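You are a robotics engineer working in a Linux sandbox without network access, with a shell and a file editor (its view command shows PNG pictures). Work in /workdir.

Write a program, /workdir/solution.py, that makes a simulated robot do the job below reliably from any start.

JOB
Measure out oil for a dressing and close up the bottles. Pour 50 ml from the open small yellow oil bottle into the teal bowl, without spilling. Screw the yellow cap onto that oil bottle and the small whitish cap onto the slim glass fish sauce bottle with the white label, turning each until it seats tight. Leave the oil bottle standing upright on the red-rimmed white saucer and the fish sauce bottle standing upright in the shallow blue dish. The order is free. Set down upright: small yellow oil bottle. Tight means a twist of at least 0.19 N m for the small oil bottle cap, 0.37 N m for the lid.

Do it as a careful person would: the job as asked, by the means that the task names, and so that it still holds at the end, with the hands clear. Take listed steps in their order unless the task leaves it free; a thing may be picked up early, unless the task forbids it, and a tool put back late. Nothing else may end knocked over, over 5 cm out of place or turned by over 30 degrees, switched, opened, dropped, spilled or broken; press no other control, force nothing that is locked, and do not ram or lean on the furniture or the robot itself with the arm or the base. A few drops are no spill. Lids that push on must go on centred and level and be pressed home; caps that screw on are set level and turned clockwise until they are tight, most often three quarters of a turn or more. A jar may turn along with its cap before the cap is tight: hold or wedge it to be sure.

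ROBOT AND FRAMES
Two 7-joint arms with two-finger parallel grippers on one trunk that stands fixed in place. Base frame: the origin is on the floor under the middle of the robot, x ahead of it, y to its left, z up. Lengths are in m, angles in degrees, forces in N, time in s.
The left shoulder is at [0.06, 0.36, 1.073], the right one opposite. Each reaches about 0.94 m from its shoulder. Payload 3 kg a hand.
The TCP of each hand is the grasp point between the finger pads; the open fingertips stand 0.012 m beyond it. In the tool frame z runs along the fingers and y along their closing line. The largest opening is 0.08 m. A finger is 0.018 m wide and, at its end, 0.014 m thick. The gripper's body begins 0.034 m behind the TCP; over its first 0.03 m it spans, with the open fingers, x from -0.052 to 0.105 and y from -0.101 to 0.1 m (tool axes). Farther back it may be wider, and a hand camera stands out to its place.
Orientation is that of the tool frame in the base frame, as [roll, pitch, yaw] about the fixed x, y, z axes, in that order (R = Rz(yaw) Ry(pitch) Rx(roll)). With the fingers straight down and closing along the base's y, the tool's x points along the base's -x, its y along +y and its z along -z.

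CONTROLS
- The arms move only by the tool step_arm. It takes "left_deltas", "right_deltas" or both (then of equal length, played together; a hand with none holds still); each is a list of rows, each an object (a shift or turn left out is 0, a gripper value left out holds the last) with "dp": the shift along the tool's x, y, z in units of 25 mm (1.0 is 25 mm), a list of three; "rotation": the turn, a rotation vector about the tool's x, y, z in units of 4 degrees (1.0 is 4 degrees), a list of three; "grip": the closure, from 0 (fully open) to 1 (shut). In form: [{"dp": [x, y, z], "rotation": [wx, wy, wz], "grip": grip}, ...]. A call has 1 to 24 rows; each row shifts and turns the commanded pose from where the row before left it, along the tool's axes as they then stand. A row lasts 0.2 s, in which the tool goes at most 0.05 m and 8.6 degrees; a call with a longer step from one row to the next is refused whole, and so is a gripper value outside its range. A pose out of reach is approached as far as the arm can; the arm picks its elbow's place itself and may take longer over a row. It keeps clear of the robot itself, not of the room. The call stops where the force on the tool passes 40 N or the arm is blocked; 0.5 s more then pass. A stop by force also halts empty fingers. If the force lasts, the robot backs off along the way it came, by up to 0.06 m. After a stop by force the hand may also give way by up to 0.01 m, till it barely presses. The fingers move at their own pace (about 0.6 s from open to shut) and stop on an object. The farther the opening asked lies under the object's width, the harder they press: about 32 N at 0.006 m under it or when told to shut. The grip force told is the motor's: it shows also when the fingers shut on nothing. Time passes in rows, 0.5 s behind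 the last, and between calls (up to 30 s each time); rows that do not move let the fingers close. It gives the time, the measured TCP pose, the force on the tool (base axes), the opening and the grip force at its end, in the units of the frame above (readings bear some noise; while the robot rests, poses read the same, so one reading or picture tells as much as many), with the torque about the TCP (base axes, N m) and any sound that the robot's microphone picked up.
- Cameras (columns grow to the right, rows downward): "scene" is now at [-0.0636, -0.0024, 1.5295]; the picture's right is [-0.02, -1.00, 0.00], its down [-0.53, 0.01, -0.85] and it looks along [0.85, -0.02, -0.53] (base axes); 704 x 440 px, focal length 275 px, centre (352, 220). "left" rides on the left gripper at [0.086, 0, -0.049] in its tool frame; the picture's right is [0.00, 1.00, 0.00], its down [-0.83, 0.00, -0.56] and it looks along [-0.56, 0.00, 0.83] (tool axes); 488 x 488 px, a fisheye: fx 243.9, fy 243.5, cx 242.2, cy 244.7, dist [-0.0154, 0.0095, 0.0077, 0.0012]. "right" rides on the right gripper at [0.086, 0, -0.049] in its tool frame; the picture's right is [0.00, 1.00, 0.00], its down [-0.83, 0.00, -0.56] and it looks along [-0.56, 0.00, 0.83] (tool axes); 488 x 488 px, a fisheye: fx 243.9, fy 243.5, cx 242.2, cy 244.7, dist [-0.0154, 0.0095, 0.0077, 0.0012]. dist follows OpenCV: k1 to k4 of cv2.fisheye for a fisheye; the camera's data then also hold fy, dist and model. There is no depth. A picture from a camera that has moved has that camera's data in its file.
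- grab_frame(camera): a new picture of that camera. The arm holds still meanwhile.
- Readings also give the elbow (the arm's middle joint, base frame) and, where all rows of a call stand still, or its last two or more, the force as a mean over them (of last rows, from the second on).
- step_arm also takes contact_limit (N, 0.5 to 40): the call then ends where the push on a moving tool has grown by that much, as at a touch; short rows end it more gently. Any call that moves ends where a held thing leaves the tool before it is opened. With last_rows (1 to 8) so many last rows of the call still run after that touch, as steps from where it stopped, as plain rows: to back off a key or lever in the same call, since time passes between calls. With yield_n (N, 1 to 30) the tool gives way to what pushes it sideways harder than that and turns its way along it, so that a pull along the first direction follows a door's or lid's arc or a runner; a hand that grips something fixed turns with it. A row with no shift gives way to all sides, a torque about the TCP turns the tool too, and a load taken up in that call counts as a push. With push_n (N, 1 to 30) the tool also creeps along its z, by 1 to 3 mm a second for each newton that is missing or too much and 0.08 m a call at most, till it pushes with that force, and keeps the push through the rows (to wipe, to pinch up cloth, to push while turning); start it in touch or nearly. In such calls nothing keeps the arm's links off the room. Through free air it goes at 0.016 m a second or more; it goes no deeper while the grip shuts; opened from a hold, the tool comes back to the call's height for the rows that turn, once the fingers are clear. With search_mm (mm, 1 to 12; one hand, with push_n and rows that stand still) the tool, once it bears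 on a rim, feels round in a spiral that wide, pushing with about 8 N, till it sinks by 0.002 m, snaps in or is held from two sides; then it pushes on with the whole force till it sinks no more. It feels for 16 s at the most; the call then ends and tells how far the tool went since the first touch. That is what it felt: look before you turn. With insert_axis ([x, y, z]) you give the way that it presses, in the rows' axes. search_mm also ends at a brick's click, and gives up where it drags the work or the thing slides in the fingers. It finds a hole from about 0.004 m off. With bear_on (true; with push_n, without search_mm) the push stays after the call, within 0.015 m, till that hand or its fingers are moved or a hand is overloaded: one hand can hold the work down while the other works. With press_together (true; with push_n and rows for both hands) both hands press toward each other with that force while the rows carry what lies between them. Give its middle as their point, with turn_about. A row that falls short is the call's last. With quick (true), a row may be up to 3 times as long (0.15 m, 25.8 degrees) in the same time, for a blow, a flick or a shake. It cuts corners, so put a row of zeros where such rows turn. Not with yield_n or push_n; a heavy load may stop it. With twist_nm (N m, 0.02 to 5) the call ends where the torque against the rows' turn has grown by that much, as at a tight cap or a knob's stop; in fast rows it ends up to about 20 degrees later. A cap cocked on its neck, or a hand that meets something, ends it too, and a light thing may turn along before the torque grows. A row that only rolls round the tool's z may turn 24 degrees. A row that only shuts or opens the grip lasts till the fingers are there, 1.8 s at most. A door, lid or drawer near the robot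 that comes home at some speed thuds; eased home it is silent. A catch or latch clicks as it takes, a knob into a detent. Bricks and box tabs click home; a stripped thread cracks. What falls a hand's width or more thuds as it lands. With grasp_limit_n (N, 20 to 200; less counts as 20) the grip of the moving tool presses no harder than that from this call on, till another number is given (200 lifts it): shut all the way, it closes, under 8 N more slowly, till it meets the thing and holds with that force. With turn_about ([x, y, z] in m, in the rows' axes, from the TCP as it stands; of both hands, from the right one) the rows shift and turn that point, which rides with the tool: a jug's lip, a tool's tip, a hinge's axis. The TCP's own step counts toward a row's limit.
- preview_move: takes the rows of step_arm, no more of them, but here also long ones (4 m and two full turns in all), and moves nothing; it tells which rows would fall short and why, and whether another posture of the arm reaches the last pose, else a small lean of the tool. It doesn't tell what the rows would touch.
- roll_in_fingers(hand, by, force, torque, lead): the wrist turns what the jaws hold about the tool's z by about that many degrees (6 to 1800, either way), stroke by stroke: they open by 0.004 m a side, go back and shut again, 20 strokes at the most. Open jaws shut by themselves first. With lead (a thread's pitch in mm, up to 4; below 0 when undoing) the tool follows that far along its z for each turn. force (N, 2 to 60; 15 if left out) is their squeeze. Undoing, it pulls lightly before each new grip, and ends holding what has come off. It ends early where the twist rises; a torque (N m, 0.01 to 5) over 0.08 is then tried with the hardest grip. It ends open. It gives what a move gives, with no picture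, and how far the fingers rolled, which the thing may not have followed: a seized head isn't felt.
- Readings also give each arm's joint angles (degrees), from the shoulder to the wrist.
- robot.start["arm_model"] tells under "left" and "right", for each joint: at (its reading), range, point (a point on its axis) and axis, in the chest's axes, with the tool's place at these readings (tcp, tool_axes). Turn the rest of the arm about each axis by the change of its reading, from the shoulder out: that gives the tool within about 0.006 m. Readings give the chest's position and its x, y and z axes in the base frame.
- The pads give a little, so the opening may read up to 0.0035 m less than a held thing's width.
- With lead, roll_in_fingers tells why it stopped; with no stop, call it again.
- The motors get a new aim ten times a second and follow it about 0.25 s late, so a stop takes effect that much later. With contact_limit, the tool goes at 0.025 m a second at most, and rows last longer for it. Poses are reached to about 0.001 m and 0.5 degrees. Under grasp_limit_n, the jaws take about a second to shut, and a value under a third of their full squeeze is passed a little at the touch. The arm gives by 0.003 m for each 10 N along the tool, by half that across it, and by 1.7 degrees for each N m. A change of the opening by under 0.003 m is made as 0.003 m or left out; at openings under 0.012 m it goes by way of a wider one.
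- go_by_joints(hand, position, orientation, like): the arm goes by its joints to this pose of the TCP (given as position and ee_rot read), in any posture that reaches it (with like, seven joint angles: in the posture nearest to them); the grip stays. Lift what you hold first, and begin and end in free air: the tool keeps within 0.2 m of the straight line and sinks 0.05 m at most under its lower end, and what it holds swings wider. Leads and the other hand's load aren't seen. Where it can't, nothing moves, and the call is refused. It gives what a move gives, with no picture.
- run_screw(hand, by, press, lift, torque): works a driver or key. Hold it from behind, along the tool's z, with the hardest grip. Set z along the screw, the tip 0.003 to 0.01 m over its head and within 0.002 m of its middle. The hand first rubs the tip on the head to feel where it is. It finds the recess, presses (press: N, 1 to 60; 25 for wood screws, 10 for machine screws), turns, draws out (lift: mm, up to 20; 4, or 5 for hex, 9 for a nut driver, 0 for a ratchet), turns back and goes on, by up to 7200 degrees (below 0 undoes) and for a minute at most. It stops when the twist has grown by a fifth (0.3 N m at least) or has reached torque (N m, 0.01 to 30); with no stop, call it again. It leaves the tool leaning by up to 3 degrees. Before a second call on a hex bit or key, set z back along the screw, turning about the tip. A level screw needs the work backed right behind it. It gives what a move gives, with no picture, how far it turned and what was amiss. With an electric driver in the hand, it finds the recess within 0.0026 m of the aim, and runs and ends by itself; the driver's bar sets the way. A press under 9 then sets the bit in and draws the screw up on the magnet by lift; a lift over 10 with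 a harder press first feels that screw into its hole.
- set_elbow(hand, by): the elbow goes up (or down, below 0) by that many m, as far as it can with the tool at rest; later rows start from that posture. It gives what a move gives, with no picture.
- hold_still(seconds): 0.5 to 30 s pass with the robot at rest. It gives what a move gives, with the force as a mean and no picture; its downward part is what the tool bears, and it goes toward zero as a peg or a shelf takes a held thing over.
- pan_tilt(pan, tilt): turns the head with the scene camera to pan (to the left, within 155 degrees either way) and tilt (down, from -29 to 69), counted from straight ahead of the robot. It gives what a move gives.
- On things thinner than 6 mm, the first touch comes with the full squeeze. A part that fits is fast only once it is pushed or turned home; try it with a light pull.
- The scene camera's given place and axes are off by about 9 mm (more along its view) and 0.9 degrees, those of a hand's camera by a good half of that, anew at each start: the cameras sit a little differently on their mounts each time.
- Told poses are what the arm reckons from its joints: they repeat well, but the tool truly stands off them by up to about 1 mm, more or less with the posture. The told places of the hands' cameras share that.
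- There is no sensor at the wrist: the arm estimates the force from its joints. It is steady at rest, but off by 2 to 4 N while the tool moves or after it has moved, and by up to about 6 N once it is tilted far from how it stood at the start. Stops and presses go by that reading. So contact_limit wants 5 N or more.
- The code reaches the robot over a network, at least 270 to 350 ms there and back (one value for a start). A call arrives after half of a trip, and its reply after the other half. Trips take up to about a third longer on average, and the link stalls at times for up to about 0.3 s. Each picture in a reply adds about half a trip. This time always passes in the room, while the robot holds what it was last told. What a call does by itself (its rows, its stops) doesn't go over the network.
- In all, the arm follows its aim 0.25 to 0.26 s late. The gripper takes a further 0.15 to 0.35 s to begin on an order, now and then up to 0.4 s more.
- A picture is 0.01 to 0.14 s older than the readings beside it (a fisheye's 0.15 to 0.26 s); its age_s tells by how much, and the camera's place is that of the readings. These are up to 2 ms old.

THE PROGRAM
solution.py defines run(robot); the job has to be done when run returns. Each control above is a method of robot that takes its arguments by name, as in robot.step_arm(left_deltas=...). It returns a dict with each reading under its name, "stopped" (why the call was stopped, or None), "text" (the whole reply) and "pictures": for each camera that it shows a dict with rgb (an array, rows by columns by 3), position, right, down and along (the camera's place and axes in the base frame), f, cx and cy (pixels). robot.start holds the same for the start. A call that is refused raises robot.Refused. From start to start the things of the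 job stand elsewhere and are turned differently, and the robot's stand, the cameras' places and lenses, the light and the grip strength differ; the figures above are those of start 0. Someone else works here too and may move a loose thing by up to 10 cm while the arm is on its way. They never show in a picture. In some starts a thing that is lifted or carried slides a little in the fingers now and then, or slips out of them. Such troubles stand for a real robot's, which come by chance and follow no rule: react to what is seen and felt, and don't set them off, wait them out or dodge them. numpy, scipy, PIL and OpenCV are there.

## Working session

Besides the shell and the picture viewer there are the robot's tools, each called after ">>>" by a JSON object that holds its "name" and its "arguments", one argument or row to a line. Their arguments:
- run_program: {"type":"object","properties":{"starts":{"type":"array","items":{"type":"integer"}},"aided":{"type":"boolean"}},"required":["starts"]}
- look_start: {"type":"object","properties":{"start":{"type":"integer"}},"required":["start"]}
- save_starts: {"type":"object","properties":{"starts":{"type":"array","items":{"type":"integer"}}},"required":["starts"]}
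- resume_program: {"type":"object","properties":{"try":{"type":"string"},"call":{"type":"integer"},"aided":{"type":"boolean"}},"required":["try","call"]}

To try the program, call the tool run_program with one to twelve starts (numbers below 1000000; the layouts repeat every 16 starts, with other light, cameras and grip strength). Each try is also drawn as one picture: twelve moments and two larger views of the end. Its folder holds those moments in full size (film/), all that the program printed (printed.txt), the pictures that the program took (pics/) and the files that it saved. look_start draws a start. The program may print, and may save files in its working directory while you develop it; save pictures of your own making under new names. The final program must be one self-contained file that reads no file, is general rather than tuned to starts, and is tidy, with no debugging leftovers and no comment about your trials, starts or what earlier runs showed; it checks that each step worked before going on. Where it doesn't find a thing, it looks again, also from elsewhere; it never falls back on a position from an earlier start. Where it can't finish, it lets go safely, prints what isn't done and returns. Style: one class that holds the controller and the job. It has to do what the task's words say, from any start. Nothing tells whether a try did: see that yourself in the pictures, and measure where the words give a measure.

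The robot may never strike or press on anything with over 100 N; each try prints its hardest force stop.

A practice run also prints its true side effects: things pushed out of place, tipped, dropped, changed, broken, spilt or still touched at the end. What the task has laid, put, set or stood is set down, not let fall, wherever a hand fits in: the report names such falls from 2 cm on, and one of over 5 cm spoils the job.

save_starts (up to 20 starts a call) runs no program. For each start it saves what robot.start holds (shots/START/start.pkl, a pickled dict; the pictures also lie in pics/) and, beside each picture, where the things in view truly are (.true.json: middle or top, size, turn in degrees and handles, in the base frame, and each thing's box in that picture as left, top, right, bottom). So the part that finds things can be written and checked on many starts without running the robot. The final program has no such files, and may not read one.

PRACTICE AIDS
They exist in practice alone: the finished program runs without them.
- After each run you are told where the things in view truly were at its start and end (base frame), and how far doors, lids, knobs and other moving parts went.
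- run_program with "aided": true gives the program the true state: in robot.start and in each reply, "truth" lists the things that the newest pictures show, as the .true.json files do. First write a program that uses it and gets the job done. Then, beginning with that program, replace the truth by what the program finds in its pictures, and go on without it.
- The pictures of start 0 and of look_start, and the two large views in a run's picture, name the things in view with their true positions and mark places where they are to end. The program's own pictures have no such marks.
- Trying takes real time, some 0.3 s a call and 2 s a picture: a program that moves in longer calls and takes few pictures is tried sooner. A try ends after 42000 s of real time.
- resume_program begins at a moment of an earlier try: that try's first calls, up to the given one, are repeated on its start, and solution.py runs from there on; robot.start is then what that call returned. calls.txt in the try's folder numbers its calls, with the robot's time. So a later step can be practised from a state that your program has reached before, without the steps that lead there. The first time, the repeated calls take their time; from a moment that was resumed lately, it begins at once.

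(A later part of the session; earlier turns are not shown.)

```bash
cd /workdir; ls; ls src dev; wc -l src/*; cat build.sh; cat src/a_geom.py src/b_fit.py
```

```text
build.sh
dev
pics
runs
shots
solution.py
src
start0
dev:
__pycache__
cam.py
common.py
devjob.py
kin.py
layouts.pkl
lg.sh
lib.py
mont.py
padfit.py
par.sh
replay.py
t1.py
t10.py
t11.py
t12.py
t13.py
t14.py
t15.py
t16.py
t17.py
t18.py
t19.py
t2.py
t20.py
t21.py
t22.py
t23.py
t24.py
t25.py
t3.py
t4.py
t5.py
t6.py
t7.py
t8.py
t9.py
tail.py
vol.py

src:
a_geom.py
b_fit.py
c_find.py
d_oil.py
e_arm.py
f_job.py
g_ctl.py
h_look.py
i_steps.py
  174 src/a_geom.py
   51 src/b_fit.py
  224 src/c_find.py
   85 src/d_oil.py
  112 src/e_arm.py
  273 src/f_job.py
  127 src/g_ctl.py
  158 src/h_look.py
  276 src/i_steps.py
 1480 total
#!/bin/bash
cd /workdir; python - "$1" <<'P'
import glob,sys
out=''
for f in sorted(glob.glob('src/[a-z]_*.py')):
    t=open(f).read().strip('\n'); out+=('' if not out else '\n' if t.startswith('    ') else '\n\n')+t+'\n'
if sys.argv[1]=='dev': out+=open('dev/tail.py').read()
open('solution.py','w').write(out)
P
python -m pyflakes solution.py 2>/dev/null; python -c "import solution" && wc -l solution.py
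import warnings
from collections import Counter
from functools import partial

import cv2
import numpy as np
from scipy.ndimage import map_coordinates
from scipy.optimize import least_squares, minimize
from scipy.spatial.distance import cdist
from scipy.spatial.transform import Rotation

UP = np.array([0.0, 0.0, 1.0])
HANDS = ("left", "right")
OTHER = {"left": "right", "right": "left"}
COUNTER = 0.92                                   # height of the worktop
CAMERA_AT = np.array([0.086, 0.0, -0.049])       # hand camera, tool frame
CAMERA_AXES = np.array([[0.0, 1.0, 0.0], [-0.8269, 0.0, -0.5623], [-0.5623, 0.0, 0.8269]])

# Outlines of the things: heights and the radii at these heights.
SHAPES = {
    "oil": ([0, 0.005, 0.17, 0.22, 0.246], [0.031, 0.0355, 0.0355, 0.0137, 0.0137]),
    "sauce": ([0, 0.08, 0.095, 0.12, 0.135, 0.168], [0.021, 0.021, 0.019, 0.0124, 0.0113, 0.0113]),
    "oil cap": ([0, 0.015], [0.0177, 0.0177]),
    "sauce cap": ([0, 0.018], [0.014, 0.0138]),
    "bowl": ([0, 0.025, 0.056], [0.035, 0.053, 0.0635]),
    "saucer": ([0, 0.015], [0.04, 0.065]),
    "dish": ([0, 0.03], [0.045, 0.066]),
}
HEIGHT = {name: shape[0][-1] for name, shape in SHAPES.items()}
RADIUS = {name: max(shape[1]) for name, shape in SHAPES.items()}
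TITLE = {name: name for name in SHAPES} | {"oil": "oil bottle", "sauce": "fish sauce bottle"}
CAP = {"oil": "oil cap", "sauce": "sauce cap"}
STAND = {"oil": "saucer", "sauce": "dish"}
CARRY_AT = {"oil": 0.1, "sauce": 0.13}           # heights at which the bottles are gripped
HOLD_AT = {"oil": 0.11, "sauce": 0.066}
LIFT = {"oil": 0.04, "sauce": 0.05}
COLLAR = 0.0135                                  # radius of the band round the fish sauce bottle's neck
CAP_GRIP = 0.014                                 # height of the TCP over a gripped cap's rim
SEATED = 0.011                                   # how far a cap sinks over its bottle's mouth
TIGHT = {"oil": 0.19, "sauce": 0.37}             # twists at which the caps are tight
WANTED = 50.0                                    # millilitres of oil
LOOK_AT = 0.14                                   # height of level fingers while their camera looks at a thing
STAND_OFF = 0.09                                 # from a bottle's axis to the TCP before a side grip
FREE_DEPTH = 0.32                                # tubs and boxes stand farther back on the worktop
HOVER = COUNTER + 0.39                           # the hands change their posture at this height


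# ---------------------------------------------------------------- geometry

def turn(vector):
    """Rotation matrix of a rotation vector in degrees."""
    return Rotation.from_rotvec(vector, degrees=True).as_matrix()


def turn_between(a, b):
    """Rotation vector in degrees that leads from axes a to axes b, in a's axes."""
    return Rotation.from_matrix(a.T @ b).as_rotvec(degrees=True)


def towards(heading):
    """Level unit vector of a heading in degrees."""
    return np.array([np.cos(np.radians(heading)), np.sin(np.radians(heading)), 0.0])


def heading_of(vector):
    return float(np.degrees(np.arctan2(vector[1], vector[0])))


def unit(vector):
    return vector / np.linalg.norm(vector, axis=-1, keepdims=True)


def gap(a, b):
    """Level distance between two places."""
    return float(np.hypot(a[0] - b[0], a[1] - b[1]))


def at_height(place, z):
    return np.array([place[0], place[1], z])


def side_axes(heading):
    """Tool axes with level fingers along the heading and the camera on top."""
    return np.column_stack([UP, towards(heading - 90), towards(heading)])


def side_pose(foot, heading, height, back=0.003):
    """Pose of level fingers that point at a bottle and stop short of its axis."""
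    return foot + height * UP - back * towards(heading), side_axes(heading)


def down_axes(heading, lean=0.0):
    """Tool axes with the fingers down, leaning forward, and the camera facing the heading."""
    axes = np.column_stack([-towards(heading), towards(heading + 90), -UP])
    return axes @ turn([0.0, -lean, 0.0])


def between(a, b, count):
    """So many evenly spaced poses after pose a, up to pose b."""
    shares = np.arange(1, count + 1)[:, None] / count
    return list(zip(a[0] + shares * (b[0] - a[0]), a[1] @ turn(shares * turn_between(a[1], b[1]))))


def spaced(poses, count):
    """A path through the poses with each leg cut into so many pieces."""
    return poses[:1] + [pose for a, b in zip(poses, poses[1:]) for pose in between(a, b, count)]


# ---------------------------------------------------------------- pictures

def project(pic, points):
    """Pixels (column, row) of points in a picture."""
    v = (np.asarray(points) - pic["position"]) @ pic["axes"].T
    x, y, z = v[..., 0], v[..., 1], v[..., 2]
    if "dist" in pic:
        r = np.hypot(x, y) + 1e-12
        angle = np.arctan2(r, z)
        k, a2 = pic["dist"], angle * angle
        scale = angle * (1 + a2 * (k[0] + a2 * (k[1] + a2 * (k[2] + a2 * k[3])))) / r
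    else:
        scale = 1 / np.maximum(z, 1e-3)
    return np.stack([pic["cx"] + pic["f"] * x * scale, pic["cy"] + pic.get("fy", pic["f"]) * y * scale], -1)


def sample(layer, pixels):
    """Values of a one-channel image at pixels; 0 outside."""
    return map_coordinates(layer, [pixels[..., 1], pixels[..., 0]], order=1)


def in_tool_frame(raw, offset=np.zeros(3)):
    """A hand camera's picture with its place given in the tool frame."""
    return dict(raw, position=CAMERA_AT + offset, axes=CAMERA_AXES)


def camera_offset(raw, opening):
    """How far a hand camera sits off its nominal place, from the edges of the black finger pads.

    Returns the offset in the tool frame and the contrast found along those edges.
    """
    pic = in_tool_frame(raw)
    light = cv2.GaussianBlur(np.log(raw["rgb"].mean(2) + 10), (0, 0), 0.8)
    run = np.linspace(0.002, 0.015, 12)[:, None]
    corner = np.array([0.009, opening / 2 + 0.0092, -0.006])
    edges = np.vstack([corner + run * [0, 0.01, 1], corner + run * [-1, -0.045, 0]])
    outward = np.repeat([[0, 0.0008, 0], [0, 0.0006, -0.0006]], len(run), 0)
    edges, outward = (np.vstack([a, a * [1, -1, 1]]) for a in (edges, outward))

    def contrast(shifts):
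        shifts = np.atleast_2d(shifts)[:, None]
        points = edges - shifts[..., :3] + np.cross(shifts[..., 3:] * 10 * CAMERA_AXES[2], edges)
        step = sample(light, project(pic, points + outward)) - sample(light, project(pic, points - outward))
        return step.mean(1)

    span = np.arange(-0.014, 0.0141, 0.001)
    grid = np.stack(np.meshgrid(span, span, 2.2 * span), -1).reshape(-1, 3) @ np.c_[CAMERA_AXES, np.zeros(3)]
    best = descend(lambda x: -contrast(x)[0], grid[contrast(grid).argmax()], 0.0006)
    return best[:3], float(contrast(best)[0])


def descend(cost, start, step):
    """Local minimum of a cost near start."""
    start = np.asarray(start, float)
    simplex = start + np.vstack([np.zeros(len(start)), np.diag(np.broadcast_to(step, start.shape))])
    options = dict(initial_simplex=simplex, xatol=2e-5, fatol=1e-4)
    return minimize(cost, start, method="Nelder-Mead", options=options).x


def placed(raw, offset=None):
    """A picture with its axes as a matrix and its place corrected by a tool-frame offset."""
    axes = Rotation.from_matrix(np.array([raw["right"], raw["down"], raw["along"]])).as_matrix()
    position = np.array(raw["position"], float)
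    if offset is not None:
        position += axes.T @ CAMERA_AXES @ offset
    return dict(raw, position=position, axes=axes)
def flanks(profile, foot, axis, eye, heights):
    """Points and outward normals on the two side outlines of a turned shape as seen from eye."""
    radius = np.interp(heights, *profile)
    slope = (np.interp(heights + 0.001, *profile) - np.interp(heights - 0.001, *profile)) / 0.002
    rise = (eye - foot) @ axis
    out = eye - foot - rise * axis
    far = np.linalg.norm(out)
    cos = np.clip((radius + slope * (rise - heights)) / far, -0.98, 0.98)[:, None]
    across = np.sqrt(1 - cos ** 2) * np.cross(axis, out / far)
    radial = np.vstack([cos * out / far + across, cos * out / far - across])
    heights, radius, slope = (np.tile(a, 2)[:, None] for a in (heights, radius, slope))
    return foot + heights * axis + radius * radial, unit(radial - slope * axis)


def ring(centre, radius, angles):
    """Points and outward normals on a level circle, at angles in degrees."""
    radial = np.column_stack([np.cos(np.radians(angles)), np.sin(np.radians(angles)), 0 * angles])
    return centre + radius * radial, radial


def fit_outline(pic, layer, outline, start, reach, floor):
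    """Fits outline(x) -> (points, normals) to the places where a layer drops off outward.

    Edges are sought within the given reaches in pixels, one after the other; a drop below floor
    is no edge. Returns x and the share of the outline that lies on an edge.
    """
    start = np.asarray(start, float)
    x, share = start, 0.0
    for pixels in reach:
        points, normals = outline(x)
        at = project(pic, points)
        way = unit(project(pic, points + 0.0003 * normals) - at)
        steps = np.arange(-pixels - 1.5, pixels + 1.6, 0.25)
        values = sample(layer, at[:, None] + steps[:, None] * way[:, None])
        drop = values[:, :-12] - values[:, 12:]
        steps = steps[6:-6]
        peak = np.argmax(drop * (1 - 0.3 * (steps / pixels) ** 2), 1)
        height = drop[np.arange(len(peak)), peak]
        weight = np.clip(drop - 0.6 * height[:, None], 1e-9, None) * (abs(steps - steps[peak, None]) <= 2)
        edge = at + way * ((weight @ steps) / weight.sum(1))[:, None]
        seen = (height > floor) & (sample(pic["shown"], edge) > 0.5)
        if seen.sum() < 2 * len(x) + 2:
            return x, 0.0

        def misfit(v):
            off = ((project(pic, outline(v)[0]) - edge) * way).sum(1)
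            return np.r_[off[seen], (v - start) * 5]

        result = least_squares(misfit, x, loss="cauchy", f_scale=max(0.6, pixels / 5), x_scale=0.001)
        x, share = result.x, np.sum(abs(result.fun[:seen.sum()]) < 1.5) / len(seen)
    return x, share
```

```bash
cd /workdir; cat src/c_find.py src/d_oil.py
```

```text
def ramp(value, low, high):
    return np.clip((value - low) / (high - low), 0, 1)


def shown_area(pic):
    """Where a picture shows the room, and not the lens's border or the gripper's body."""
    rows, cols = np.indices(pic["rgb"].shape[:2])
    shown = (cols > 3) & (cols < cols.max() - 3) & (rows > 3) & (rows < rows.max() - 3)
    if "dist" in pic:
        shown &= np.hypot(cols - pic["cx"], rows - pic["cy"]) < 262
        shown &= rows < 425 - 0.0011 * (cols - pic["cx"]) ** 2
    return shown


def colour_cast(pic):
    """A camera's colour cast, from the plain tones in a wide view of the kitchen."""
    rgb = cv2.GaussianBlur(pic["rgb"].astype(np.float32), (0, 0), 1.0)[shown_area(pic)] + 4
    cast = np.ones(3)
    for _ in range(3):
        even = rgb / cast
        plain = rgb[(even.min(1) > 0.62 * even.max(1)) & (rgb.min(1) > 60) & (rgb.max(1) < 240)]
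        if len(plain) > 2000:
            cast = np.median(plain / plain.mean(1, keepdims=True), 0) / [1.04, 1.0, 0.96]
    return cast.astype(np.float32)


def with_layers(pic, cast):
    """Adds to a picture one image per colour of interest, and where it shows the room at all."""
    rgb = (cv2.GaussianBlur(pic["rgb"].astype(np.float32), (0, 0), 0.7) + 4) / cast
    r, g, b = np.moveaxis(rgb, 2, 0)
    yellow = (np.minimum(r, g) - b) / np.maximum(r, g)
    red = (r - g) / r
    light = np.log(rgb.min(2))
    window = 2 * int(np.clip(14 / (pic["position"][2] - COUNTER), 25, 100)) + 1
    plain = ramp(rgb.min(2) / rgb.max(2), 0.6, 0.75)

    def over_around(layer):
        return layer - cv2.medianBlur(np.clip(64 * layer - 128, 0, 255).astype(np.uint8), window) / np.float32(64) - 2

    pale = ramp(over_around(light), 0.03, 0.3) * plain
    paper = ramp(over_around(light - 3 * np.clip((r - b) / r, 0, 0.25)), 0.12, 0.4) * plain
    brown = ramp(red, 0.16, 0.27) * ramp((g - b) / r, 0.06, 0.11) * ramp(yellow, 0.45, 0.3)
    rim = cv2.morphologyEx(red, cv2.MORPH_TOPHAT, np.ones((7, 7), np.uint8))
    layers = dict(
        yellow=yellow, red=red, light=light, pale=pale, dark=-np.log(r),
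        cream=yellow - 2 * red + 0.2 * light,
        oil=ramp(yellow, 0.25, 0.5),
        teal=ramp((g - r) / g, 0.12, 0.4) * ramp((b - g) / g, 0.25, 0.1) * ramp(b / g, 0.55, 0.75),
        blue=ramp((b - r) / b, 0.15, 0.45) * ramp((b - g) / b, 0.08, 0.22),
        rim=ramp(cv2.dilate(rim, np.ones((3, 3), np.uint8)), 0.04, 0.2),
        body=np.maximum(np.maximum(pale, paper), brown),
        streak=ramp(cv2.dilate(cv2.morphologyEx(light, cv2.MORPH_TOPHAT, np.ones((13, 13), np.uint8)), None), 0.1, 0.4),
        shown=shown_area(pic).astype(np.float32))
    return dict(pic, **layers)


def without(pic, balls):
    """A picture in which the parts that these balls cover count as not shown."""
    shown = pic["shown"].copy()
    circle = ring(np.zeros(3), 1.0, np.arange(0, 360, 20))[0][:, :2]
    for ball in balls:
        sight = ball[:3] - pic["position"]
        if sight @ pic["axes"][2] > 1.5 * ball[3] and unit(sight) @ pic["axes"][2] > 0.2:
            across = unit(np.cross(sight, pic["axes"][0]))
            outline = ball[:3] + ball[3] * circle @ [across, np.cross(unit(sight), across)]
            cv2.fillConvexPoly(shown, np.round(project(pic, outline)).astype(np.int32), 0.0)
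    return dict(pic, shown=shown)


def pattern(name):
    """What marks a thing: (layer, weight, points as [sideways, away from the viewer, up])."""
    radius, height = RADIUS[name], HEIGHT[name]

    def disc(r, z, count=12):
        return ring(z * UP, r, np.arange(count) * 360 / count + 10)[0]

    def upright(sideways, heights):
        return np.array([[s, 0, z] for s in sideways for z in heights])

    if name in ("bowl", "dish"):
        layer = "teal" if name == "bowl" else "blue"
        inside = np.vstack([disc(radius - 0.007, height), disc(0.03, height, 6)])
        outside = np.vstack([disc(radius + 0.009, height)[:6], disc(radius + 0.009, 0.5 * height)[[6, 11]]])
        return [(layer, 1, inside), (layer, -1, outside)]
    if name == "saucer":
        return [("rim", 0.9, disc(radius - 0.001, height, 20)),
                ("rim", -0.45, disc(radius - 0.022, height)), ("rim", -0.45, disc(radius + 0.022, height)),
                ("pale", 0.5, disc(radius - 0.012, 0.7 * height)), ("pale", -0.6, disc(radius + 0.012, 0.7 * height))]
    if name == "oil":
        return [("oil", 0.6, upright([-0.025, 0.025], [0.02, 0.06, 0.1, 0.15])),
                ("oil", -0.8, upright([-0.047, 0.047], [0.02, 0.06, 0.1, 0.15])),
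                ("oil", 0.25, disc(0.022, 0)[7:11]), ("oil", -0.4, disc(0.047, 0)[7:11]),
                ("oil", 0.15, upright([0], [0.2, 0.238])), ("oil", -0.2, upright([-0.028, 0.028], [0.235]))]
    if name == "sauce":
        heights = [0.012, 0.024, 0.036, 0.048, 0.06]
        label = np.vstack([upright([-0.012, 0.012], heights) - [0, 0.017, 0], upright([0], heights) - [0, radius, 0]])
        return [("body", 0.8, label), ("body", -1, upright([-0.033, 0.033], heights)),
                ("body", -0.3, disc(0.034, 0)[7:11]), ("body", -0.2, upright([-0.005, 0.005], [0.1, 0.11, 0.12])),
                ("streak", 0.4, disc(COLLAR, 0.15)[6:]), ("streak", -0.4, upright([-0.026, 0.026], [0.14, 0.155]))]
    layer = "oil" if name == "oil cap" else "pale"
    inside = np.vstack([disc(0.55 * radius, height, 6), upright([-0.5 * radius, 0.5 * radius], [0.003])])
    outside = np.vstack([disc(radius + 0.009, height)[:6], disc(radius + 0.009, 0)[6:]])
    return [(layer, 1, inside), (layer, -1.5, outside)]


def likeness(pic, name, feet):
    """How well a thing standing at each of these places matches a picture, and how fully it is in view (0 to 1)."""
    away = unit((feet - pic["position"]) * [1, 1, 0])
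    axes = np.stack([np.cross(away, UP), away, np.broadcast_to(UP, away.shape)], 1)
    score, shown = 0, []
    for layer, weight, points in pattern(name):
        pixels = project(pic, feet[:, None] + points @ axes)
        seen = sample(pic["shown"], pixels)
        score = score + weight * (sample(pic[layer], pixels) * seen + 0.3 * (1 - seen)).mean(1)
        shown.append(seen)
    return score, ramp(np.hstack(shown).mean(1), 0.6, 0.95)


def grid_around(place, reach, step):
    """Places on a level grid, up to a distance from a place."""
    span = step * np.arange(-int(reach / step), int(reach / step) + 1)
    grid = np.stack(np.meshgrid(span, span, [0.0]), -1).reshape(-1, 3)
    return place + grid[np.linalg.norm(grid, axis=1) <= reach]


def fit_place(pic, name, foot):
    """The foot of a thing from its outline in a close view, and the share of that outline that was found."""
    if name == "sauce":
        return fit_glass_bottle(pic, foot)
    eye, radius, height = pic["position"], RADIUS[name], HEIGHT[name]
    away = heading_of(foot - eye)

    def outline(x):
        base = np.r_[x, foot[2]]
        if name == "oil":
            heights = np.r_[np.arange(0.02, 0.166, 0.004), np.arange(0.176, 0.216, 0.004)]
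            return flanks((SHAPES["oil"][0], np.add(SHAPES["oil"][1], 0.0004)), base, UP, eye, heights)
        if name == "saucer":
            return ring(base + height * UP, radius - 0.003, np.arange(0, 360, 6))
        if name in ("bowl", "dish"):
            return ring(base + (height - 0.001) * UP, radius, away + np.arange(-100, 101, 4))
        parts = [ring(base + (height - 0.001) * UP, radius - 0.0005, away + np.arange(-80, 81, 8)),
                 ring(base, radius, away + np.arange(100, 261, 8)),
                 flanks(SHAPES[name], base, UP, eye, np.linspace(0.002, height - 0.002, 6))]
        return tuple(np.vstack(part) for part in zip(*parts))

    layer, floor = {"oil": ("yellow", 0.1), "oil cap": ("yellow", 0.1), "sauce cap": ("cream", 0.04),
                    "saucer": ("light", 0.15), "bowl": ("teal", 0.3), "dish": ("blue", 0.3)}[name]
    pixels = np.clip(0.007 * pic["f"] / np.linalg.norm(foot + height / 2 * UP - eye), 5, 16)
    x, share = fit_outline(pic, pic[layer], outline, foot[:2], (pixels, 5, 3), floor)
    return np.r_[x, foot[2]], share


def fit_glass_bottle(pic, foot):
    """The foot of the fish sauce bottle from the edges of its glass and its collar or cap, and how clear these are."""
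    eye = pic["position"]
    front = heading_of(eye - foot) + np.linspace(-60, 60, 13)

    def arc(height, radius, angles, way):
        return ring(foot + height * UP, radius, angles)[0], np.tile(way * UP, (len(angles), 1))

    def band(top, angles):
        return [flanks(([0, 1], [COLLAR, COLLAR]), foot, UP, eye, np.linspace(0.1487, top - 0.001, 10)),
                arc(0.148, COLLAR, front, -1), arc(top, COLLAR, angles, 1)]

    glass = [flanks(SHAPES["sauce"], foot, UP, eye, np.arange(0.01, 0.14, 0.004)), arc(0.009, RADIUS["sauce"], front, -1)]

    def steps(parts, shifts):
        points, normals = (np.vstack(part) for part in zip(*parts))
        way = 1.3 * unit(project(pic, points + 0.0003 * normals) - project(pic, points))
        at = project(pic, points + shifts[:, None])
        seen = sample(pic["shown"], at)
        return [(sample(pic[layer], at - way) - sample(pic[layer], at + way)) * seen for layer in ("light", "yellow")]

    def clarity(shifts):
        bright = [np.tanh((light + 2 * abs(yellow)) / 0.3).mean(1)
                  for light, yellow in (steps(band(0.1527, front), shifts), steps(band(0.1705, front + 180), shifts))]
        light, yellow = steps(glass, shifts)
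        return np.maximum(*bright) + np.tanh(np.hypot(light, 2 * yellow) / 0.2).mean(1)

    coarse = grid_around(np.zeros(3), 0.012, 0.0008)
    scores = clarity(coarse)
    fine = grid_around(coarse[scores.argmax()], 0.001, 0.0002)
    best = clarity(fine)
    return foot + fine[best.argmax()], float(best.max() - np.median(scores))


def neck_shift(pic, name, foot):
    """How far a bottle's thread, seen from above, lies to the side of where it is expected."""
    eye, top, radius = pic["position"], HEIGHT[name], SHAPES[name][1][-1]
    parts = [flanks(([0, 1], [radius + 0.0004] * 2), foot, UP, eye, top - np.linspace(0.002, 0.012, 10)),
             ring(foot + (top - 0.001) * UP, radius - 0.0003, heading_of(foot - eye) + np.r_[-90:-29:10, 30:91:10])]
    points, normals = (np.vstack(part) for part in zip(*parts))
    shifts = np.arange(-0.007, 0.0071, 0.0001)[:, None] * unit(np.cross(UP, foot - eye))
    pixels = project(pic, shifts[:, None, None] + points + np.arange(-0.002, 0.0026, 0.0005)[:, None, None] * normals)
    if name == "oil":
        change = -np.diff(sample(pic["yellow"], pixels), axis=1)
    else:
        change = np.tanh(abs(np.diff(sample(pic["light"], pixels), axis=1)) / 0.12)
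    return shifts[np.argmax(change.mean(2) @ [0.2, 0.2, 0.6, 1, 1, 0, -1, -1, -1])]


def find_edge(pics, behind):
    """The worktop's front edge, before the given places: its inward direction and its distance."""
    middle = np.mean(behind, 0)
    offsets, sideways = np.arange(-0.42, 0, 0.003), np.linspace(-0.3, 0.3, 41)

    def strength(heading):
        line = middle + offsets[:, None, None] * towards(heading) + sideways[:, None] * towards(heading + 90)
        rows = []
        for pic in pics:
            pixels = project(pic, line)
            seen = sample(pic["shown"], pixels) > 0.9
            colour = np.stack([sample(pic["light"], pixels), 3 * sample(pic["yellow"], pixels)])
            step = (np.roll(colour, 1, 1) - np.roll(colour, -1, 1)) * (np.roll(seen, 1, 0) & np.roll(seen, -1, 0))
            rows.append(np.linalg.norm(np.clip(step, -0.3, 0.3).mean(2), axis=0))
        total = np.mean([cv2.dilate(row[:, None], np.ones((3, 1)))[:, 0] for row in rows], 0)
        total[[0, 1, -2, -1]] = 0
        return total * (offsets < np.min((behind - middle) @ towards(heading)) - 0.02)

    heading = max(heading_of(middle) + np.arange(-45, 46), key=lambda h: np.sort(strength(h))[-12:].sum())
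    profile = strength(heading)
    last = np.flatnonzero(profile > 0.45 * profile.max())[-1]
    return towards(heading), float(middle @ towards(heading) + offsets[last] - 0.006)
def bore(height):
    """Inner radius of the oil bottle at a height."""
    return np.interp(height, *SHAPES["oil"]) - 0.0018


def oil_volume(level):
    """Millilitres in the upright oil bottle that is filled to a level."""
    return float(np.pi * np.mean(bore(np.linspace(0.002, level, 200)) ** 2) * (level - 0.002) * 1e6)


def kept_volume(tilt, head):
    """Millilitres in the tilted oil bottle when the oil stands so high over its lip."""
    heights = np.linspace(0.002, HEIGHT["oil"], 300)
    radius, tilt = bore(heights), np.radians(np.atleast_1d(tilt))[:, None]
    surface = radius[-1] - (HEIGHT["oil"] - heights) / np.tan(tilt) - np.atleast_1d(head)[:, None] / np.sin(tilt)
    x = np.clip(surface / radius, -1, 1)
    return np.mean(radius ** 2 * (np.arccos(x) - x * np.sqrt(1 - x * x)), 1) * np.ptp(heights) * 1e6


def brim_tilt(volume, head=0.0):
    """Tilt in degrees at which so much oil stands that high over the bottle's lip."""
    tilts = np.arange(105.0, 40.0, -0.5)
    return float(np.interp(volume, kept_volume(tilts, head), tilts))


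def outflow(volume, tilts):
    """Millilitres that run over the lip, as over a weir, while the bottle takes these tilts, one to a row."""
    heads, left = np.linspace(0, 0.03, 16), volume
    for tilt in np.interp(np.arange(0, len(tilts) - 1, 0.5), np.arange(len(tilts)), tilts):
        head = np.interp(left, kept_volume(tilt, heads), heads)
        left -= 0.69 * (max(head - 0.0025, 0) / 0.005) ** 2.18
    return volume - left


def dip_tilts(volume, amount):
    """Tilts, one to a row, that let an amount out of a bottle with this volume; no oil runs at the first and last."""
    brim, steep = brim_tilt(volume), brim_tilt(volume, 0.012)

    def tilts(top, rows):
        return np.r_[np.linspace(brim - 8, top, 6), [top] * rows, top - np.array([3, 7, 11, 14])]

    rows = next((rows for rows in range(2, 15) if outflow(volume, tilts(steep, rows)) >= amount), 15)
    tops = np.linspace(brim, steep + 2, 24)
    return tilts(np.interp(amount, [outflow(volume, tilts(top, rows)) for top in tops], tops), rows)


def oil_level(pic, foot):
    """Height of the oil in the standing bottle, from the dark far rim of its surface, and that rim's contrast."""
    step = 0.0001
    levels = np.arange(0.05, min(0.21, pic["position"][2] - foot[2]), step)
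    radial = ring(np.zeros(3), 1.0, heading_of(foot - pic["position"]) + np.linspace(-55, 55, 61))[0]
    dark = sample(pic["dark"], project(pic, foot + levels[:, None, None] * UP + bore(levels)[:, None, None] * radial))
    above = np.max([dark[k:len(dark) - 60 + k] for k in range(20, 60, 5)], 0)
    contrast = np.quantile(dark[:-60] - above, 0.35, axis=1)
    rim = 10 + contrast[10:].argmax()
    near = np.arange(rim - 5, rim + 25)
    fall = np.median(dark[near - 4] - dark[near + 4], 1)
    weight = np.clip(fall - 0.6 * fall.max(), 1e-9, None)
    return float(weight @ levels[near] / weight.sum()), float(contrast[rim])


def oil_bottle_in_hand(pic, height):
    """Foot and axis, in the tool frame, of the oil bottle that was gripped at a height, and the share of its outline found."""
    heights = np.r_[np.arange(0.135, 0.167, 0.002), np.arange(0.174, 0.206, 0.002)]

    def lie(x):
        axis = unit(np.array([0.1, x[0], x[1]]))
        return np.array([0.0, x[2], x[3]]) - (height + x[4]) * axis, axis

    def outline(x):
        return flanks(SHAPES["oil"], *lie(x), pic["position"], heights)

    x, share = fit_outline(pic, pic["yellow"], outline, [0, 0, 0, 0.003, 0], (24, 12, 6, 3), 0.1)
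    return *lie(x), share


def pouring_pose(bowl, heading, direction, tilt):
    """Pose of a hand with this heading that tilts the oil bottle along a direction, to over the bowl."""
    lean = turn(tilt * towards(direction + 90))
    cos, sin = np.cos(np.radians(tilt)), np.sin(np.radians(tilt))
    reach = HEIGHT["oil"] - CARRY_AT["oil"]
    mouth = bowl - (0.018 + reach * (1 - sin)) * towards(direction)
    mouth += max(0.028 + HEIGHT["oil"] * cos + RADIUS["oil"] * sin, HEIGHT["bowl"] + 0.039) * UP
    position, axes = side_pose(np.zeros(3), heading, -reach)
    return mouth + lean @ position, lean @ axes
```

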